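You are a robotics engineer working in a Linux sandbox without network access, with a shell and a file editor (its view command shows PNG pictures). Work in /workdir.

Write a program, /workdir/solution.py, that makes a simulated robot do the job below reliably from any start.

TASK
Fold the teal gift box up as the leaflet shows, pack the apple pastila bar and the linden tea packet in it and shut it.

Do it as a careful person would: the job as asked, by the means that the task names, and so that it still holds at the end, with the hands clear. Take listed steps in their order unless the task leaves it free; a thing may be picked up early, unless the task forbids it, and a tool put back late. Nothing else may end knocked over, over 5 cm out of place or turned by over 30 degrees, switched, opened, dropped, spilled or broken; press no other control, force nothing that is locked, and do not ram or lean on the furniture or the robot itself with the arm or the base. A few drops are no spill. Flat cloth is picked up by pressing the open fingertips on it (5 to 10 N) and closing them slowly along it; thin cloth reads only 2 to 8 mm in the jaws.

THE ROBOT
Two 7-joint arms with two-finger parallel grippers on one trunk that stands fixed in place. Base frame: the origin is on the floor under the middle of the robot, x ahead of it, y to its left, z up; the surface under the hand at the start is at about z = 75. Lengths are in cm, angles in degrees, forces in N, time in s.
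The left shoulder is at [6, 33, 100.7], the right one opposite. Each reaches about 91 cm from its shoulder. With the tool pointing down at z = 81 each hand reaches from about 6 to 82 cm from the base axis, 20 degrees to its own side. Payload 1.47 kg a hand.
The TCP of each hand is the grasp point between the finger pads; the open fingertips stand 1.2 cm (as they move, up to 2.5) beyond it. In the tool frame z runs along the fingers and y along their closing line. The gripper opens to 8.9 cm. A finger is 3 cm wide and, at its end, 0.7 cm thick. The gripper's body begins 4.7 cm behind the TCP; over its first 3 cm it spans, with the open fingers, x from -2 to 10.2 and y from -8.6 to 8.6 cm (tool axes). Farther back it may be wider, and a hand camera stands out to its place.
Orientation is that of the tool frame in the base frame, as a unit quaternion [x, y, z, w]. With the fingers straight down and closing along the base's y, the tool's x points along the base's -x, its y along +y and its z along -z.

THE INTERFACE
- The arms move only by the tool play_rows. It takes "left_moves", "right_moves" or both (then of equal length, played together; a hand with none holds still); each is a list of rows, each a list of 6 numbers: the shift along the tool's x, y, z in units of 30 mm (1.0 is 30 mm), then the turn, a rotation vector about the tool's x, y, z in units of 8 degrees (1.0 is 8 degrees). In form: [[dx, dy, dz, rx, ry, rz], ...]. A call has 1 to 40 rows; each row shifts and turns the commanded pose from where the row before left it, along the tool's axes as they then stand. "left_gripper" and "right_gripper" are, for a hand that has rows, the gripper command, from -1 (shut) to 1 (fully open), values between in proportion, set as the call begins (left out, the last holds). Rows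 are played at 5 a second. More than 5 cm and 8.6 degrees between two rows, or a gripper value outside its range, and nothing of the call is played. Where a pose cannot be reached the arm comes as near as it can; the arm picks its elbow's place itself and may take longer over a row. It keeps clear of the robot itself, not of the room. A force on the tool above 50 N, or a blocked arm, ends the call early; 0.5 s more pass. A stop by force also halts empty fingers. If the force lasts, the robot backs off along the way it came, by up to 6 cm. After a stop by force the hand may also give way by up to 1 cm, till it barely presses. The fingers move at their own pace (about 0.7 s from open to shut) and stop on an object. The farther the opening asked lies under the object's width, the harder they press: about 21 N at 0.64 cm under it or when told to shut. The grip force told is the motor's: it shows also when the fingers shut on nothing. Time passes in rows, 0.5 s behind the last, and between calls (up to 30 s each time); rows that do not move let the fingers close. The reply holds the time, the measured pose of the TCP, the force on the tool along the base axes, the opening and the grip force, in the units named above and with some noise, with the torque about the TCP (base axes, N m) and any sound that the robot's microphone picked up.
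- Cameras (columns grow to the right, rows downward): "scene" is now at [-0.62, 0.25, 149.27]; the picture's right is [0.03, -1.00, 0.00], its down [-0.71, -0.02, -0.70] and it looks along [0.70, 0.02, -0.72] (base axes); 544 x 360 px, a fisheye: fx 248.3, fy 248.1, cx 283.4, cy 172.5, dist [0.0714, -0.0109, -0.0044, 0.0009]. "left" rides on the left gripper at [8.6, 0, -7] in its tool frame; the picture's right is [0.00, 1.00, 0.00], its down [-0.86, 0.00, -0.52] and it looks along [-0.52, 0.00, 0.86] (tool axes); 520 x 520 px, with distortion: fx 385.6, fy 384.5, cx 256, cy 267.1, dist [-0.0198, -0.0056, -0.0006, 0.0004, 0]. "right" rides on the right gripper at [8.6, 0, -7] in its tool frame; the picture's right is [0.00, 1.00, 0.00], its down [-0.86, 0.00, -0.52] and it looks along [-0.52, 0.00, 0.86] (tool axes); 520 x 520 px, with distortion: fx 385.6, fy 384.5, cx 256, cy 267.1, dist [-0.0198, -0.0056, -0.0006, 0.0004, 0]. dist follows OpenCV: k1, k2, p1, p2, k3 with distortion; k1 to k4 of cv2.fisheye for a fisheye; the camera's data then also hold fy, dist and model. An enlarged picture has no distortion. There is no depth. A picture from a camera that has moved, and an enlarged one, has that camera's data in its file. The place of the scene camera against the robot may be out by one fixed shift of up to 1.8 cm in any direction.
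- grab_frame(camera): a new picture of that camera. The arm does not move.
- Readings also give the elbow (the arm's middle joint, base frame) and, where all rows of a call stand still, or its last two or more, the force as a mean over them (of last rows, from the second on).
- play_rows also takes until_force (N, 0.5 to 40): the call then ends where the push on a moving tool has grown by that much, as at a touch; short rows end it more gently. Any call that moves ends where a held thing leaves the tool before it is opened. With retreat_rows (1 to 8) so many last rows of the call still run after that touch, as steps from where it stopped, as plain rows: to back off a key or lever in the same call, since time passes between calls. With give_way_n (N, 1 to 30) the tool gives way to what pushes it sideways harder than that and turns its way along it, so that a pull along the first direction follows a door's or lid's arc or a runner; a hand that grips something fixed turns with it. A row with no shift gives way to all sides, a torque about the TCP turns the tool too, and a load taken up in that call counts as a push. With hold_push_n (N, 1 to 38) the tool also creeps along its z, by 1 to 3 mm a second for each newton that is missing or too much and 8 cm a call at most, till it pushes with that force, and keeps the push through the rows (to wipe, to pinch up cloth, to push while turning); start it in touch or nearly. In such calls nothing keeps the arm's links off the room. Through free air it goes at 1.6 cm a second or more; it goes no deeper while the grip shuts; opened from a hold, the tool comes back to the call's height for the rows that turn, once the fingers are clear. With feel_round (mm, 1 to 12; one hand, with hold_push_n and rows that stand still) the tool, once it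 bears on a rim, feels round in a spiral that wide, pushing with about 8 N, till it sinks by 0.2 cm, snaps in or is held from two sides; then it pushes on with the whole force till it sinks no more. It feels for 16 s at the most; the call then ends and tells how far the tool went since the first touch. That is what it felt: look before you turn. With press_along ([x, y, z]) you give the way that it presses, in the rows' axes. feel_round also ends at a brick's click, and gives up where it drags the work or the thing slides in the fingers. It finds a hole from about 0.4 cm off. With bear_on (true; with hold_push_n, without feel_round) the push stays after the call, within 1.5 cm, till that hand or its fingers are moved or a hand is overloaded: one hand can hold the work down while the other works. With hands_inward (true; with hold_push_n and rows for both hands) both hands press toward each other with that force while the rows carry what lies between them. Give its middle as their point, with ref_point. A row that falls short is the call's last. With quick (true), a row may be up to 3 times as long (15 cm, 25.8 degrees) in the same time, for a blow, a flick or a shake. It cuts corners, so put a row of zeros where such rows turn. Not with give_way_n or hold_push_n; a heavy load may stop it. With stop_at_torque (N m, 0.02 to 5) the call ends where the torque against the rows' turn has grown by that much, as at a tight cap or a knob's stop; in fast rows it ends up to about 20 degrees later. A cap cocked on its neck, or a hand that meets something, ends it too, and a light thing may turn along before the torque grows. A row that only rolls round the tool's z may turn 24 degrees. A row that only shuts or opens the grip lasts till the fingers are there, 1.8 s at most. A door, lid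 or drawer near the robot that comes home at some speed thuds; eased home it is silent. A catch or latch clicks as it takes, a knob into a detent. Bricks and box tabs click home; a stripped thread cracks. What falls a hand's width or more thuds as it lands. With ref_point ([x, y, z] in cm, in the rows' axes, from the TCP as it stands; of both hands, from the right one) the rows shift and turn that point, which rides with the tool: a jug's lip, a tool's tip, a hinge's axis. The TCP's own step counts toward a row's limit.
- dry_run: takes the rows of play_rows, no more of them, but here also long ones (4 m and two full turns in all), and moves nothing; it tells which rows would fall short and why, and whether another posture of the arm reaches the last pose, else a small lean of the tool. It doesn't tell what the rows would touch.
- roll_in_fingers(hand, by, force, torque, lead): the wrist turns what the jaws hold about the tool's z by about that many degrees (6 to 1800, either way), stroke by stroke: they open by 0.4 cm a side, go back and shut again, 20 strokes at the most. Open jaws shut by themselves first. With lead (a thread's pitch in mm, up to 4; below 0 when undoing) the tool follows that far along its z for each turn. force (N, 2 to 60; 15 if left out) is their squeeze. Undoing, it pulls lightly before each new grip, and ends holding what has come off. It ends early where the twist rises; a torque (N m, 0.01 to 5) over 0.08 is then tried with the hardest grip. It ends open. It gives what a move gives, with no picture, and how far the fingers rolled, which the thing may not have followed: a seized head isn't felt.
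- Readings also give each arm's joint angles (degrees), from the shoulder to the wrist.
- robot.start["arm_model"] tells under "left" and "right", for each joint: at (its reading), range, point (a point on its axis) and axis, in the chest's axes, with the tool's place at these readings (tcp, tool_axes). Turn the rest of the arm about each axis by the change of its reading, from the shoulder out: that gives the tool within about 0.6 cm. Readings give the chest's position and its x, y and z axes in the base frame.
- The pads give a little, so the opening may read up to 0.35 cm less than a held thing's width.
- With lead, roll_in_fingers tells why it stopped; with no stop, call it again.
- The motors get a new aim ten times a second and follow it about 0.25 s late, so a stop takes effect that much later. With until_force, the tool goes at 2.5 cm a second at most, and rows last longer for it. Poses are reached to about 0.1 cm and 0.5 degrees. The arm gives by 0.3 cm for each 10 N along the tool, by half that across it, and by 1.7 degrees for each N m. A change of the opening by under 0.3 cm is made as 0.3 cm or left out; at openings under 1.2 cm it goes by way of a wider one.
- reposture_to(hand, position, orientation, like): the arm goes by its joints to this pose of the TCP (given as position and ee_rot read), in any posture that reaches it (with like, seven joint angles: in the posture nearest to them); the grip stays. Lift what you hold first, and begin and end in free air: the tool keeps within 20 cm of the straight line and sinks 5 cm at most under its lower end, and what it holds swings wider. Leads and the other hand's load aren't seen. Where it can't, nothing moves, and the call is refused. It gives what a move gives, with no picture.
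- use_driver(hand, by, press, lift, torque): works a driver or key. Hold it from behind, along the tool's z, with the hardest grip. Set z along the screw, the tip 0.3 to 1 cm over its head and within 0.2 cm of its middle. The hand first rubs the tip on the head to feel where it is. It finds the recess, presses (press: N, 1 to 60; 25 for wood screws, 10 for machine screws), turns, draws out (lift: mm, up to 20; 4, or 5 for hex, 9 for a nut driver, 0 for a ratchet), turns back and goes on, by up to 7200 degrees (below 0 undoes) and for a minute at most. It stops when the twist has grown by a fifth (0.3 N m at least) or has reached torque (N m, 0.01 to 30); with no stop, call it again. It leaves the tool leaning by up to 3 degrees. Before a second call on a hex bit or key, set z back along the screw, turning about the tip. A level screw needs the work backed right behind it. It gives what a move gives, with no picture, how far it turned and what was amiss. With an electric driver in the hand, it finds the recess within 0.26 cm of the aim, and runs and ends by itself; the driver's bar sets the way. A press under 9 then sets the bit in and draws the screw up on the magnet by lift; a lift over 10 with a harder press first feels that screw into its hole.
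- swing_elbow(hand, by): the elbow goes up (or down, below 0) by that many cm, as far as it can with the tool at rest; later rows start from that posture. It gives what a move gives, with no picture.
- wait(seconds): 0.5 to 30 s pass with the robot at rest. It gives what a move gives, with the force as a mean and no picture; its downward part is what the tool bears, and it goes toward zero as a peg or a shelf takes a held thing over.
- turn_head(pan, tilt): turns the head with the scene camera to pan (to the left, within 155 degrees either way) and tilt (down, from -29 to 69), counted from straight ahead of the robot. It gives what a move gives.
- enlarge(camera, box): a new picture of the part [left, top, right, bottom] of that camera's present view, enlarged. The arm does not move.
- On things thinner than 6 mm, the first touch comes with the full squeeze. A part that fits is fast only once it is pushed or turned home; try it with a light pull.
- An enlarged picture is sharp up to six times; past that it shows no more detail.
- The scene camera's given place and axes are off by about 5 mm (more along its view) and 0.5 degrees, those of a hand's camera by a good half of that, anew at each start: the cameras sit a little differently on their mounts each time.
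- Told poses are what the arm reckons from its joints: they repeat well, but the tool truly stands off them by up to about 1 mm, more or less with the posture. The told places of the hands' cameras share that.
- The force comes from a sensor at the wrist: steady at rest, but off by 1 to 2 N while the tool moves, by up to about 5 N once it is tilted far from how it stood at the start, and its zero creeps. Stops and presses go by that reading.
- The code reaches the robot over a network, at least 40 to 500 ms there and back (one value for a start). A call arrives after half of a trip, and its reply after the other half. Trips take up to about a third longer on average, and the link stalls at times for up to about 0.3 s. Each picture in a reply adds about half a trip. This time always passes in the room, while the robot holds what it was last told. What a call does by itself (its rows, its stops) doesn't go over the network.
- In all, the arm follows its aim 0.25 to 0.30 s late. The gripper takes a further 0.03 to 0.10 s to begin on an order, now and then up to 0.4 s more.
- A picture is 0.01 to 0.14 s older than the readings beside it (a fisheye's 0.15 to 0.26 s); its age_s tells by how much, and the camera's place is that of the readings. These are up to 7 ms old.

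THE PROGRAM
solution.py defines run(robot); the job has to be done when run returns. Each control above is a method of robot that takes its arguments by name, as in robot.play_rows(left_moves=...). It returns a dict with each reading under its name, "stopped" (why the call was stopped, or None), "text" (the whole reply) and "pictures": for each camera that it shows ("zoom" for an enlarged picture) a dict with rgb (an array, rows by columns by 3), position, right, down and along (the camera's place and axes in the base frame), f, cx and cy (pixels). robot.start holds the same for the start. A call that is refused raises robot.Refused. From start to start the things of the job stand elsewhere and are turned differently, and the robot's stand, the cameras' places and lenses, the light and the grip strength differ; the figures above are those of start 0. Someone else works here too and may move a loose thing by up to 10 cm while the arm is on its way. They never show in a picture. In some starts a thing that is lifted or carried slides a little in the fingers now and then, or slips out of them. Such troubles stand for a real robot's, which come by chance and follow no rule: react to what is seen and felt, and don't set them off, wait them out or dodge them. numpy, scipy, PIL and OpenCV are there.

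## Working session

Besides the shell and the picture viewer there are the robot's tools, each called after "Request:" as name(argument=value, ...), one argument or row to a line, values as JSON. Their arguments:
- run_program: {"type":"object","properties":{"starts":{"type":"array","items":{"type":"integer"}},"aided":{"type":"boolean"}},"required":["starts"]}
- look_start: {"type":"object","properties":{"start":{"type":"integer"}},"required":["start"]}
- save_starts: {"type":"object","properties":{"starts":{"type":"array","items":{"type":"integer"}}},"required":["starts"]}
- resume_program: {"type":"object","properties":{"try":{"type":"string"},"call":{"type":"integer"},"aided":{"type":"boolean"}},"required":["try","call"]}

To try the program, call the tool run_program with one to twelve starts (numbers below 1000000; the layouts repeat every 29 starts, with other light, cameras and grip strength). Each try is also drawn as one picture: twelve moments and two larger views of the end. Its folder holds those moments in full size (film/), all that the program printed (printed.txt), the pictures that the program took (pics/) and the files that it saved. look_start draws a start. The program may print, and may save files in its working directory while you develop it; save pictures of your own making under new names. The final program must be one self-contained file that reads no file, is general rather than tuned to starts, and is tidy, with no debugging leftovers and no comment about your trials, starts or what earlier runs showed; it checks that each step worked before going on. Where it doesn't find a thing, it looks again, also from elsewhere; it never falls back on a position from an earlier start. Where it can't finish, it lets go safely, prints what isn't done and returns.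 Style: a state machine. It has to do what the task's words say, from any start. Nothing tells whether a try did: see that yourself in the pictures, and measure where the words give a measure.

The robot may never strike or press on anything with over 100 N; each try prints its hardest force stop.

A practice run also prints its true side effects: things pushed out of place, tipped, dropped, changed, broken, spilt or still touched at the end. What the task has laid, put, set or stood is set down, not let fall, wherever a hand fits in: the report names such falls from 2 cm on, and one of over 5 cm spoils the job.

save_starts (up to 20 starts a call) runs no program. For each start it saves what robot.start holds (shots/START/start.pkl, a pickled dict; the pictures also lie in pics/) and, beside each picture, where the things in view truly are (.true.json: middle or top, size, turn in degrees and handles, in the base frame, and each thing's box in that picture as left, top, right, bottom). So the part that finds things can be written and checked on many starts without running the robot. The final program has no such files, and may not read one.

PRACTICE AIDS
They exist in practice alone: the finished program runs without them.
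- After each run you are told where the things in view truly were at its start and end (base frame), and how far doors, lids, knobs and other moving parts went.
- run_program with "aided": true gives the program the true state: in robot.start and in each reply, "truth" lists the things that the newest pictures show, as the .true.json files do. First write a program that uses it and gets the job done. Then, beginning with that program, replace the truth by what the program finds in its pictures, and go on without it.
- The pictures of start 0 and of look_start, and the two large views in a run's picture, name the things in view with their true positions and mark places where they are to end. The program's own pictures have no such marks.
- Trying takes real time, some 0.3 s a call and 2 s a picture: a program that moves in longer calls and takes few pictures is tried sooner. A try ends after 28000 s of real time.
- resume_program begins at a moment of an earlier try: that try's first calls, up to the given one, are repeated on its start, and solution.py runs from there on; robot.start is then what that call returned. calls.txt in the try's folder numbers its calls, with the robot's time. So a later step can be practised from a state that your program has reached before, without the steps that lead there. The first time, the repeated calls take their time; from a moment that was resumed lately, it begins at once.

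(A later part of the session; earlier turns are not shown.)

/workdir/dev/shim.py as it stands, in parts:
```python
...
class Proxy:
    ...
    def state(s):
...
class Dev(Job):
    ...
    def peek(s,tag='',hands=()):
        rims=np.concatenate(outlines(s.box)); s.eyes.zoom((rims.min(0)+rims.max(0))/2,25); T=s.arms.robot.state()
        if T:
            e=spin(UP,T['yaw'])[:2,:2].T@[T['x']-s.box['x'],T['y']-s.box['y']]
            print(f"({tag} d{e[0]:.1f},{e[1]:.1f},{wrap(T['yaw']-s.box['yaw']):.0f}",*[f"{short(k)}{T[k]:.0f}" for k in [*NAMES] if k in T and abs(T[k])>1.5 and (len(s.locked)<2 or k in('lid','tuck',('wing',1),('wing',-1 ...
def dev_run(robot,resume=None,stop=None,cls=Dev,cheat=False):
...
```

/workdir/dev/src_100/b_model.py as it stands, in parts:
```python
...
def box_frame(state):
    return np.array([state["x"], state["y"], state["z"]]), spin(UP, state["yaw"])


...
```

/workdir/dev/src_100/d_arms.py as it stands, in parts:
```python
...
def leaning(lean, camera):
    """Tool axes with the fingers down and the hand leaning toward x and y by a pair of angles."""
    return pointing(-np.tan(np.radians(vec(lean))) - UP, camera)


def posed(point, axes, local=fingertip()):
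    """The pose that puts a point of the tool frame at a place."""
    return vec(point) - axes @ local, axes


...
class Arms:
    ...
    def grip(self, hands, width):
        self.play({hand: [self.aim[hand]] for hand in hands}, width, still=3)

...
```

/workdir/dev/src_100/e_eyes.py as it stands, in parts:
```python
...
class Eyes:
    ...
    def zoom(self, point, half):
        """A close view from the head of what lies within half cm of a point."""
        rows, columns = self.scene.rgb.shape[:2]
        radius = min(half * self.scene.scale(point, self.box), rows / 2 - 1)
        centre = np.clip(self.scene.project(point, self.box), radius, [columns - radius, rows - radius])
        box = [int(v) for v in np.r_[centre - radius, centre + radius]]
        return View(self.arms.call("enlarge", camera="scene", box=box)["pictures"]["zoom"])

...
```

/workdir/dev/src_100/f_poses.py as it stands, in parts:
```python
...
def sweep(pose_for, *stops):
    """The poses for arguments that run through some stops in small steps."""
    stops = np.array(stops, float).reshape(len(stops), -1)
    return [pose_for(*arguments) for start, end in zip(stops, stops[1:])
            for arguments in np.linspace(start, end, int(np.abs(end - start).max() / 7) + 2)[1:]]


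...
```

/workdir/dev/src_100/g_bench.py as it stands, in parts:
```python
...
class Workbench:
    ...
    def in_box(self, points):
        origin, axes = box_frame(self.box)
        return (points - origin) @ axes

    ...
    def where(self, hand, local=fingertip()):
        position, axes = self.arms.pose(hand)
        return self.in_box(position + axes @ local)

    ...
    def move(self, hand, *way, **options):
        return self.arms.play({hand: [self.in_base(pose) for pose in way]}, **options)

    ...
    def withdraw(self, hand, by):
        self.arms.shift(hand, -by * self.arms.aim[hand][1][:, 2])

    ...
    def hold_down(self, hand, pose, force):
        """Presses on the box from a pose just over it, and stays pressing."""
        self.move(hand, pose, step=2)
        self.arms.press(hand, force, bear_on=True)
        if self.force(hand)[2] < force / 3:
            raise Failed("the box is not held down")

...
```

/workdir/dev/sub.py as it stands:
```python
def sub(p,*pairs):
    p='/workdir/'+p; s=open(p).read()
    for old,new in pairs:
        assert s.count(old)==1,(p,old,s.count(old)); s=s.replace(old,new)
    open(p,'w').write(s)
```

View /workdir/pics/m2.png

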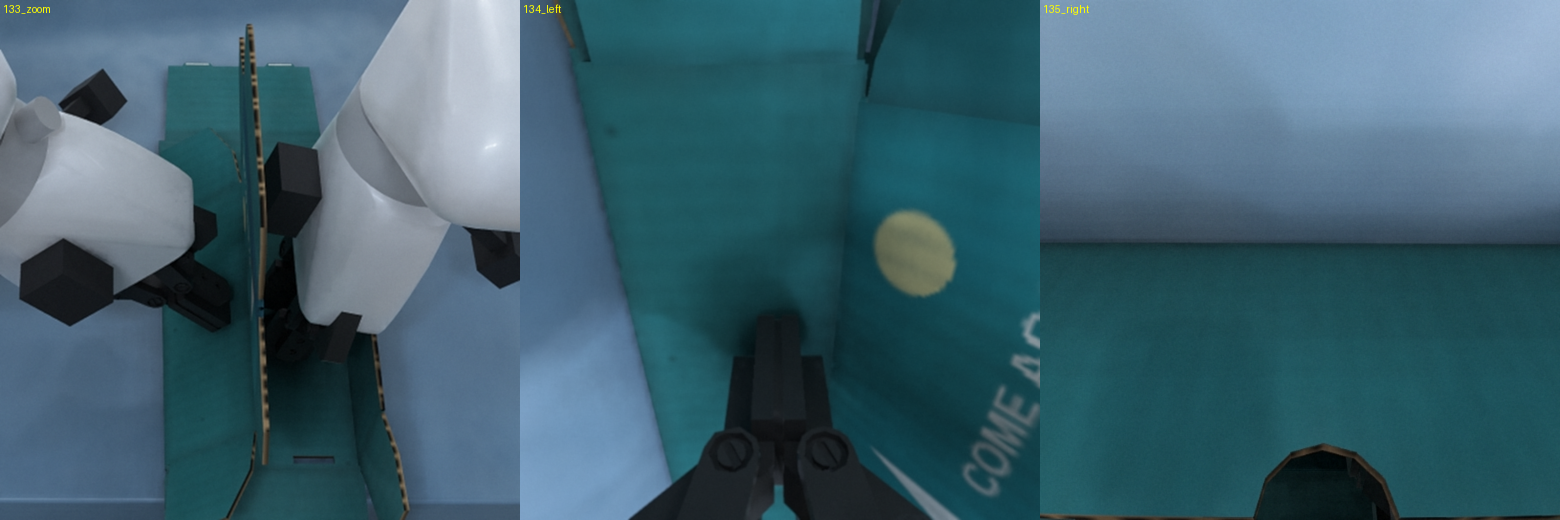

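```bash
cd /workdir; grep -h "crease_back" runs/082*/printed.txt runs/084*/printed.txt | cut -c1-75; cat > solution.py <<'EOF'
import sys; sys.path.insert(0,'/workdir/dev')
from shim import *
class D(Dev):
    def crease_back(s):
        hand, holder, rest = s.helper, s.carrier, s.box["back"] + s.box["lid"] * 0.7
        push = partial(behind_back_wall, camera=s.side * EX)
        s.arms.grip([hand], 0)
        s.move(hand, push(28, rest - 6, 65), push(20, rest - 6, 65), step=2)
        s.move(hand, *sweep(push, (20, rest - 6, 65), (20, 82, 60), (4.8, 84, 50)), step=1.5)
        for i in range(14):
            print(f'\n{i}',end=' ')
            try: s.move(hand, *sweep(push, (4.8, 84, 50), (4.8, 155, 45)), step=1.5)
            except Failed as e: print(s.arms.reading['text'][-900:])
            s.peek('end',(hand,holder)); print(s.where(holder).round(2),end=' ')
            s.move(hand, *sweep(push, (4.8, 145, 45), (4.8, 80, 50)), step=1.5)
            s.withdraw(holder,3); T=s.arms.robot.state(); s.box.update(x=T['x'],y=T['y'],yaw=T['yaw'])
            hold = posed((0, -1.7+[0,.2,-.2,.1,-.1][i%5], 1.4), leaning((0, -16), -EY))
            s.hold_down(holder, hold, 22)
        raise Stop
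def run(robot):
    dev_run(robot,resume='100_start45/job_100*',cls=D)
EOF
```

```text
#102 crease_back F87 B34 L2: [110 stop: left tool] <112 a0.84 Lbe-8/-1> 
#91 crease_back F87 B35 L2: [99 stop: left tool] <101 a0.86 Lbe-8/-1> 
#92 crease_back F87 B35 L2: [95 stop: left tool] [101 stop: left tool] <103
#102 crease_back F88 B35 L2: [105 stop: left tool] 
#102 crease_back F87 B35 L2: [110 stop: left tool] <112 a0.88 Lbe-8/-1> 
#100 crease_back F87 B35 L2: [108 stop: left tool] 
#118 crease_back F87 B35 L2: [126 stop: left tool] <128 a0.89 Lbe-8/-1> 
#89 crease_back F86 B35 L2: [97 stop: left tool] <99 a0.89 Lbe-8/-1> 
#90 crease_back F87 B35 L2: [98 stop: left tool] <100 a0.88 Lbe-8/-1> 
#101 crease_back F87 B34 L1: [109 stop: left tool] <111 a0.87 Rbe-8/-1> 
#90 crease_back F87 B34 L2: [98 stop: left tool] <100 a0.89 Rbe-8/-1> 
#91 crease_back F86 B34 L2: [99 stop: left tool] <101 a0.90 Rbe-8/-1> 
#91 crease_back F87 B35 L2: [99 stop: left tool] <101 a0.89 Rbe-8/-1> 
#100 crease_back F88 B35 L2: [108 stop: left tool] 
#92 crease_back F87 B34 L2: [100 stop: left tool] <102 a0.84 Lbe-8/-1> 
#103 crease_back F86 B35 L1: [111 stop: left tool] <113 a0.82 Lbe-8/-1> 
#101 crease_back F86 B35 L1: [109 stop: left tool] <111 a0.83 Rbe-8/-1> 
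#91 crease_back F87 B35 L2: [99 stop: left tool] <101 a0.89 Lbe-8/-1> 
#126 crease_back F87 B35 L2: [129 stop: left tool] [135 stop: left tool] 
#102 crease_back F88 B35 L1: [110 stop: left tool] <112 a0.90 Rbe-8/-1> 
#132 crease_back F87 B35 L2: [140 stop: left tool] <142 a0.82 Rbe-8/-1> 
#101 crease_back F87 B35 L1: [109 stop: left tool] <111 a0.86 Rbe-8/-1> 
```

Request:
resume_program(
  try="runs/100_start45",
  call=100,
  aided=true,
)

```text
start 45: the program ran to its end; ended at 340 s after 101 calls; force stops 0; side effects: gift is still touched; gift lid is still touched; picture: runs/104_start45/film.png
truly, at the start (base frame, cm): teal gift box middle [55.1, -9.2, 75.1], turned -34.0 degrees; apple pastila bar middle [57.6, 23.3, 75.9], turned 153.0 degrees; teal gift box inside top [55.3, -8.9, 75.3], turned -34.0 degrees; linden tea packet middle [55.4, -37.7, 75.9], turned -153.0 degrees; teal gift box left back ear middle [50.7, 3.8, 75.1], turned to 0.0 degrees (shut 90.0, open 0.0); teal gift box left lid wing middle [56.2, 10.5, 75.1], turned to 0.0 degrees (shut 90.0, open 0.0); teal gift box left inner wall middle [39.4, 1.3, 75.1], turned to 0.0 degrees (shut 90.0, open 0.0); teal gift box left wall top middle [42.2, -0.6, 75.1], turned to 0.0 degrees (shut 90.0, open 0.0); teal gift box left outer wall middle [45.1, -2.5, 75.1], turned to -0.0 degrees (shut 90.0, open 0.0); teal gift box back wall middle [59.8, -2.1, 75.1], turned to -0.0 degrees (shut 90.0, open 0.0); teal gift box lid middle [64.5, 4.8, 75.1], turned to -0.0 degrees (shut 90.0, open 0.0); teal gift box left front ear middle [41.3, -10.1, 75.1], turned to -0.0 degrees (shut 90.0, open 0.0); teal gift box tuck flap middle [69.0, 11.5, 75.1], turned to -0.0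 degrees (shut 90.0, open 0.0); teal gift box front wall middle [50.3, -16.3, 75.1], turned to 0.0 degrees (shut 90.0, open 0.0); teal gift box right front ear middle [59.4, -22.3, 75.1], turned to -0.0 degrees (shut 90.0, open 0.0); teal gift box right lid wing middle [72.8, -0.7, 75.1], turned to 0.0 degrees (shut 90.0, open 0.0)
truly, at the end (base frame, cm): teal gift box middle [49.2, -15.8, 75.1], turned 3.0 degrees; teal gift box inside top [49.2, -15.4, 75.3], turned 3.0 degrees; linden tea packet middle [60.1, -41.0, 75.9], turned -153.0 degrees; teal gift box front wall middle [49.5, -21.4, 78.3], turned to 86.6 degrees (shut 90.0, open 0.0); teal gift box back wall middle [49.0, -10.4, 78.3], turned to 89.1 degrees (shut 90.0, open 0.0); teal gift box lid middle [48.8, -7.9, 86.1], turned to -27.4 degrees (shut 90.0, open 0.0); teal gift box left lid wing middle [38.8, -8.4, 86.1], turned to 0.0 degrees (shut 90.0, open 0.0); teal gift box right front ear middle [60.3, -21.4, 78.1], turned to -12.6 degrees (shut 90.0, open 0.0); teal gift box left back ear middle [38.1, -10.9, 78.2], turned to -1.0 degrees (shut 90.0, open 0.0); teal gift box right lid wing middle [58.9, -7.4, 86.1], turned to 0.4 degrees (shut 90.0, open 0.0); teal gift box left front ear middle [38.7, -22.5, 78.1], turned to -12.7 degrees (shut 90.0, open 0.0); teal gift box right back ear middle [59.8, -9.8, 78.2], turned to -1.0 degrees (shut 90.0, open 0.0); teal gift box right outer wall middle [61.2, -15.2, 75.2], turned to 0.1 degrees (shut 90.0, open 0.0); teal gift box left outer wall middle [37.3, -16.4, 75.2], turned to 0.2 degrees (shut 90.0, open 0.0); teal gift box tuck flap middle [48.7, -4.1, 93.2], turned to 0.8 degrees (shut 90.0, open 0.0); teal gift box right wall top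 middle [64.7, -15.1, 75.2], turned to 0.0 degrees (shut 90.0, open 0.0)
truly, parts that move: teal gift box left back ear turns from 90 (shut) to 0 (open) degrees: 0 at the start, -13 to 0.1 on the way, -1 at the end; teal gift box left lid wing turns from 90 (shut) to 0 (open) degrees: 0 at the start, 0 to 0.1 on the way, 0 at the end; teal gift box left inner wall turns from 90 (shut) to 0 (open) degrees: 0 at the start, 0 to 0 on the way, 0 at the end; teal gift box left wall top turns from 90 (shut) to 0 (open) degrees: 0 at the start, 0 to 0 on the way, -0 at the end; teal gift box left outer wall turns from 90 (shut) to 0 (open) degrees: -0 at the start, -0 to 0.7 on the way, 0.2 at the end; teal gift box back wall turns from 90 (shut) to 0 (open) degrees: -0 at the start, -0 to 141.7 on the way, 89.1 at the end; teal gift box lid turns from 90 (shut) to 0 (open) degrees: -0 at the start, -56.9 to 0.7 on the way, -27.4 at the end; teal gift box left front ear turns from 90 (shut) to 0 (open) degrees: -0 at the start, -12.7 to -0 on the way, -12.7 at the end

#100 crease_back F87 B35 L1: 
0 (end d0.2,-0.4,-0 F87 B140 lid-54 Rfe-13 Rbe-9 Lfe-13 Lbe-9  l[-3. 15. 11.] r[-4. -8. 22.]) [ 0.45 -1.76  0.76] [107 stop: left tool] 
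1 (end d0.0,-1.6,1 F87 B135 lid-55 Rfe-13 Lfe-13  l[-3.  6.  9.] r[-7. -4. 22.]) [ 0.03 -1.69  0.75] [114 stop: left tool] 
2 (end d0.2,-0.3,-0 F87 B141 lid-56 Rfe-13 Rbe-11 Lfe-13 Lbe-11  l[-6. 14. 12.] r[-5. -4. 21.]) [ 0.25 -1.62  0.72] [121 stop: left tool] 
3 (end d0.1,-0.9,0 F87 B138 lid-53 Rfe-13 Rbe-6 Lfe-13 Lbe-6  l[-4. 10.  9.] r[-5. -3. 21.]) [ 0.33 -2.02  0.77] [128 stop: left tool] 
4 (end d0.2,-0.4,0 F87 B141 lid-56 Rfe-13 Rbe-12 Lfe-13 Lbe-12  l[-4. 13. 12.] r[-5. -4. 23.]) [ 0.28 -1.71  0.76] [135 stop: left tool] 
5 (end d0.2,-0.4,-0 F87 B141 lid-55 Rfe-13 Rbe-12 Lfe-13 Lbe-12  l[-4. 12. 11.] r[-5. -4. 21.]) [ 0.32 -1.96  0.75] [142 stop: left tool] 
6 (end d0.2,-0.4,0 F87 B141 lid-55 Rfe-13 Rbe-12 Lfe-13 Lbe-12  l[-3. 11. 11.] r[-5. -5. 22.]) [ 0.35 -1.84  0.76] [149 stop: left tool] 
7 (end d0.2,-0.4,0 F87 B141 lid-56 Rfe-13 Rbe-12 Lfe-13 Lbe-12  l[-3. 12. 10.] r[-4. -5. 22.]) [ 0.38 -1.65  0.76] [156 stop: left tool] 
8 (end d0.2,-0.4,0 F87 B142 lid-55 Rfe-13 Rbe-13 Lfe-13 Lbe-13  l[-4. 12. 11.] r[-4. -4. 20.]) [ 0.34 -2.06  0.75] [163 stop: left tool] 
9 (end d0.2,-0.4,0 F87 B141 lid-56 Rfe-13 Rbe-12 Lfe-13 Lbe-12  l[-4. 12. 10.] r[-4. -5. 20.]) [ 0.31 -1.76  0.74] [170 stop: left tool] 
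10 (end d0.3,-0.4,-0 F87 B142 lid-55 Rfe-13 Rbe-13 Lfe-13 Lbe-13  l[-3. 12. 10.] r[-4. -5. 21.]) [ 0.34 -2.    0.77] [177 stop: left tool] 
11 (end d0.2,-0.5,0 F87 B141 lid-56 Rfe-13 Rbe-11 Lfe-13 Lbe-11  l[-4. 11. 11.] r[-5. -4. 22.]) [ 0.45 -1.79  0.79] [184 stop: left tool] 
12 (end d0.2,-0.4,0 F87 B141 lid-57 Rfe-13 Rbe-12 Lfe-13 Lbe-12  l[-3. 12. 11.] r[-5. -5. 22.]) [ 0.3  -1.64  0.76] [191 stop: left tool] 
13 (end d0.2,-0.4,0 F87 B142 lid-55 Rfe-13 Rbe-13 Lfe-13 Lbe-13  l[-4. 11. 11.] r[-5. -5. 21.]) [ 0.36 -2.09  0.76] [198 stop: left tool] real 836s
```

```bash
cd /workdir; cat > solution.py <<'EOF'
import sys; sys.path.insert(0,'/workdir/dev')
from shim import *
class D(Dev):
    def crease_back(s):
        hand, holder, rest = s.helper, s.carrier, s.box["back"] + s.box["lid"] * 0.7
        push = partial(behind_back_wall, camera=s.side * EX)
        s.arms.grip([hand], 0)
        s.move(hand, push(28, rest - 6, 65), push(20, rest - 6, 65), step=2)
        s.move(hand, *sweep(push, (20, rest - 6, 65), (20, 82, 60), (4.8, 84, 50)), step=1.5)
        for i in range(20):
            print(f'\n{i}',end=' ')
            try:
                s.move(hand, *sweep(push, (4.8, 84, 50), (4.8, 128, 47)), step=1.5)
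                s.move(hand, *sweep(push, (4.8, 128, 47), (4.8, 155, 45)), step=0.15)
            except Failed as e: print(s.arms.reading['text'][-900:])
            s.eyes.zoom(box_frame(s.box)[0],25); T=s.arms.robot.state(); print(s.in_box(vec([T['x'],T['y']]))[:2].round(1),T.get('back'),end=' ')
            s.move(hand, *sweep(push, (4.8, 145, 45), (4.8, 80, 50)), step=1.5)
            s.withdraw(holder,3); s.box.update(x=T['x'],y=T['y'],yaw=T['yaw'])
            hold = posed((0, -1.7+[0,.2,-.2,.1,-.1][i%5], 1.4), leaning((0, -16), -EY))
            s.hold_down(holder, hold, 22)
        raise Stop
def run(robot):
    dev_run(robot,resume='100_start45/job_100*',cls=D)
EOF
```

```text
(no output)
```

Request:
resume_program(
  try="runs/100_start45",
  call=100,
  aided=true,
)

```text
start 45: the program ran to its end; ended at 462 s after 163 calls; force stops 0; side effects: gift is still touched; gift lid is still touched; picture: runs/105_start45/film.png
truly, at the start (base frame, cm): teal gift box middle [55.1, -9.2, 75.1], turned -34.0 degrees; apple pastila bar middle [57.6, 23.3, 75.9], turned 153.0 degrees; teal gift box inside top [55.3, -8.9, 75.3], turned -34.0 degrees; linden tea packet middle [55.4, -37.7, 75.9], turned -153.0 degrees; teal gift box left back ear middle [50.7, 3.8, 75.1], turned to 0.0 degrees (shut 90.0, open 0.0); teal gift box left lid wing middle [56.2, 10.5, 75.1], turned to 0.0 degrees (shut 90.0, open 0.0); teal gift box left inner wall middle [39.4, 1.3, 75.1], turned to 0.0 degrees (shut 90.0, open 0.0); teal gift box left wall top middle [42.2, -0.6, 75.1], turned to 0.0 degrees (shut 90.0, open 0.0); teal gift box left outer wall middle [45.1, -2.5, 75.1], turned to -0.0 degrees (shut 90.0, open 0.0); teal gift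 box back wall middle [59.8, -2.1, 75.1], turned to -0.0 degrees (shut 90.0, open 0.0); teal gift box lid middle [64.5, 4.8, 75.1], turned to -0.0 degrees (shut 90.0, open 0.0); teal gift box left front ear middle [41.3, -10.1, 75.1], turned to -0.0 degrees (shut 90.0, open 0.0); teal gift box tuck flap middle [69.0, 11.5, 75.1], turned to -0.0 degrees (shut 90.0, open 0.0); teal gift box front wall middle [50.3, -16.3, 75.1], turned to 0.0 degrees (shut 90.0, open 0.0); teal gift box right front ear middle [59.4, -22.3, 75.1], turned to -0.0 degrees (shut 90.0, open 0.0); teal gift box right lid wing middle [72.8, -0.7, 75.1], turned to 0.0 degrees (shut 90.0, open 0.0)
truly, at the end (base frame, cm): teal gift box middle [50.2, -15.2, 75.1], turned 2.0 degrees; apple pastila bar middle [64.3, 28.8, 75.9], turned 154.0 degrees; teal gift box inside top [50.2, -14.8, 75.3], turned 2.0 degrees; linden tea packet middle [60.1, -41.0, 75.9], turned -153.0 degrees; teal gift box front wall middle [50.4, -20.8, 78.3], turned to 86.6 degrees (shut 90.0, open 0.0); teal gift box back wall middle [50.1, -10.0, 78.3], turned to 94.3 degrees (shut 90.0, open 0.0); teal gift box lid middle [50.0, -7.7, 86.0], turned to -33.0 degrees (shut 90.0, open 0.0); teal gift box left back ear middle [39.3, -9.7, 78.2], turned to -13.9 degrees (shut 90.0, open 0.0); teal gift box right front ear middle [61.2, -21.0, 78.1], turned to -12.7 degrees (shut 90.0, open 0.0); teal gift box right back ear middle [60.9, -9.2, 78.2], turned to -13.9 degrees (shut 90.0, open 0.0); teal gift box left front ear middle [39.6, -21.6, 78.1], turned to -12.7 degrees (shut 90.0, open 0.0); teal gift box left lid wing middle [40.0, -8.0, 86.1], turned to 0.0 degrees (shut 90.0, open 0.0); teal gift box right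 lid wing middle [60.0, -7.5, 86.1], turned to 0.4 degrees (shut 90.0, open 0.0); teal gift box right outer wall middle [62.2, -14.9, 75.2], turned to 0.1 degrees (shut 90.0, open 0.0); teal gift box left outer wall middle [38.2, -15.5, 75.2], turned to 0.1 degrees (shut 90.0, open 0.0); teal gift box tuck flap middle [49.9, -3.9, 93.1], turned to 0.8 degrees (shut 90.0, open 0.0)
truly, parts that move: teal gift box left back ear turns from 90 (shut) to 0 (open) degrees: 0 at the start, -30.9 to 0.1 on the way, -13.9 at the end; teal gift box left lid wing turns from 90 (shut) to 0 (open) degrees: 0 at the start, 0 to 0.1 on the way, 0 at the end; teal gift box left inner wall turns from 90 (shut) to 0 (open) degrees: 0 at the start, 0 to 0 on the way, 0 at the end; teal gift box left wall top turns from 90 (shut) to 0 (open) degrees: 0 at the start, 0 to 0 on the way, -0 at the end; teal gift box left outer wall turns from 90 (shut) to 0 (open) degrees: -0 at the start, -0 to 0.7 on the way, 0.1 at the end; teal gift box back wall turns from 90 (shut) to 0 (open) degrees: -0 at the start, -0 to 148 on the way, 94.3 at the end; teal gift box lid turns from 90 (shut) to 0 (open) degrees: -0 at the start, -65.1 to 0.7 on the way, -33 at the end; teal gift box left front ear turns from 90 (shut) to 0 (open) degrees: -0 at the start, -12.7 to -0 on the way, -12.7 at the end

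#100 crease_back F87 B35 L1: 
0 [ 0.1 -0.3] 141.6 [108 stop: left tool] 
1 [ 0.1 -0.9] 138.9 [116 stop: left tool] 
2 [ 0.1 -0.2] 142.9 [124 stop: left tool] 
3 [ 0.1 -0.3] 143.0 [132 stop: left tool] 
4 [ 0.1 -0.2] 143.5 [140 stop: left tool] 
5 [ 0.1 -0.4] 143.5 [148 stop: left tool] 
6 [ 0.2 -0.2] 144.4 [156 stop: left tool] 
7 [ 0.2 -0.4] 144.5 [164 stop: left tool] 
8 [ 0.2 -0.2] 145.5 [172 stop: left tool] 
9 [ 0.2 -0.3] 145.4 [180 stop: left tool] 
10 [ 0.2 -0.3] 146.0 [188 stop: left tool] 
11 [ 0.2 -0.3] 146.5 [196 stop: left tool] 
12 [ 0.2 -0.3] 146.6 [204 stop: left tool] 
13 [ 0.3 -0.4] 147.0 [212 stop: left tool] 
14 [ 0.2 -0.3] 147.4 [220 stop: left tool] 
15 [ 0.2 -0.3] 147.3 [228 stop: left tool] 
16 [ 0.2 -0.3] 147.2 [236 stop: left tool] 
17 [ 0.2 -0.4] 147.3 [244 stop: left tool] 
18 [ 0.3 -0.3] 148.0 [252 stop: left tool] 
19 [ 0.2 -0.4] 147.9 [260 stop: left tool] real 1191s
```

```bash
cd /workdir; cat > /tmp/e.py <<'EOF'
import sys; sys.path.insert(0,'/workdir/dev')
from sub import sub
sub('src/h_job.py',
('''(4.8, 84, 50), (4.8, 155, 45)), step=1.5)
''','''(4.8, 84, 50), (4.8, 128, 47)), step=1.5)
        self.move(hand, *sweep(push, (4.8, 128, 47), (4.8, 155, 45)), step=0.15)
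'''))
EOF
python3 /tmp/e.py; python3 dev/lint.py; cat src/?_*.py > solution.py; python3 -c "import ast;ast.parse(open('solution.py').read())"; grep -n "open(\|import \|truth" solution.py; rm -rf dev/src_106; cp -r src dev/src_106; cp solution.py dev/solution_106.py
```

```text
undefined set() set()
unused {'_'}
long [] 1691
6:import re
7:from collections import Counter, namedtuple
8:from contextlib import suppress
9:from functools import partial
11:import cv2
12:import numpy as np
13:from scipy.optimize import least_squares
14:from scipy.spatial.transform import Rotation
```

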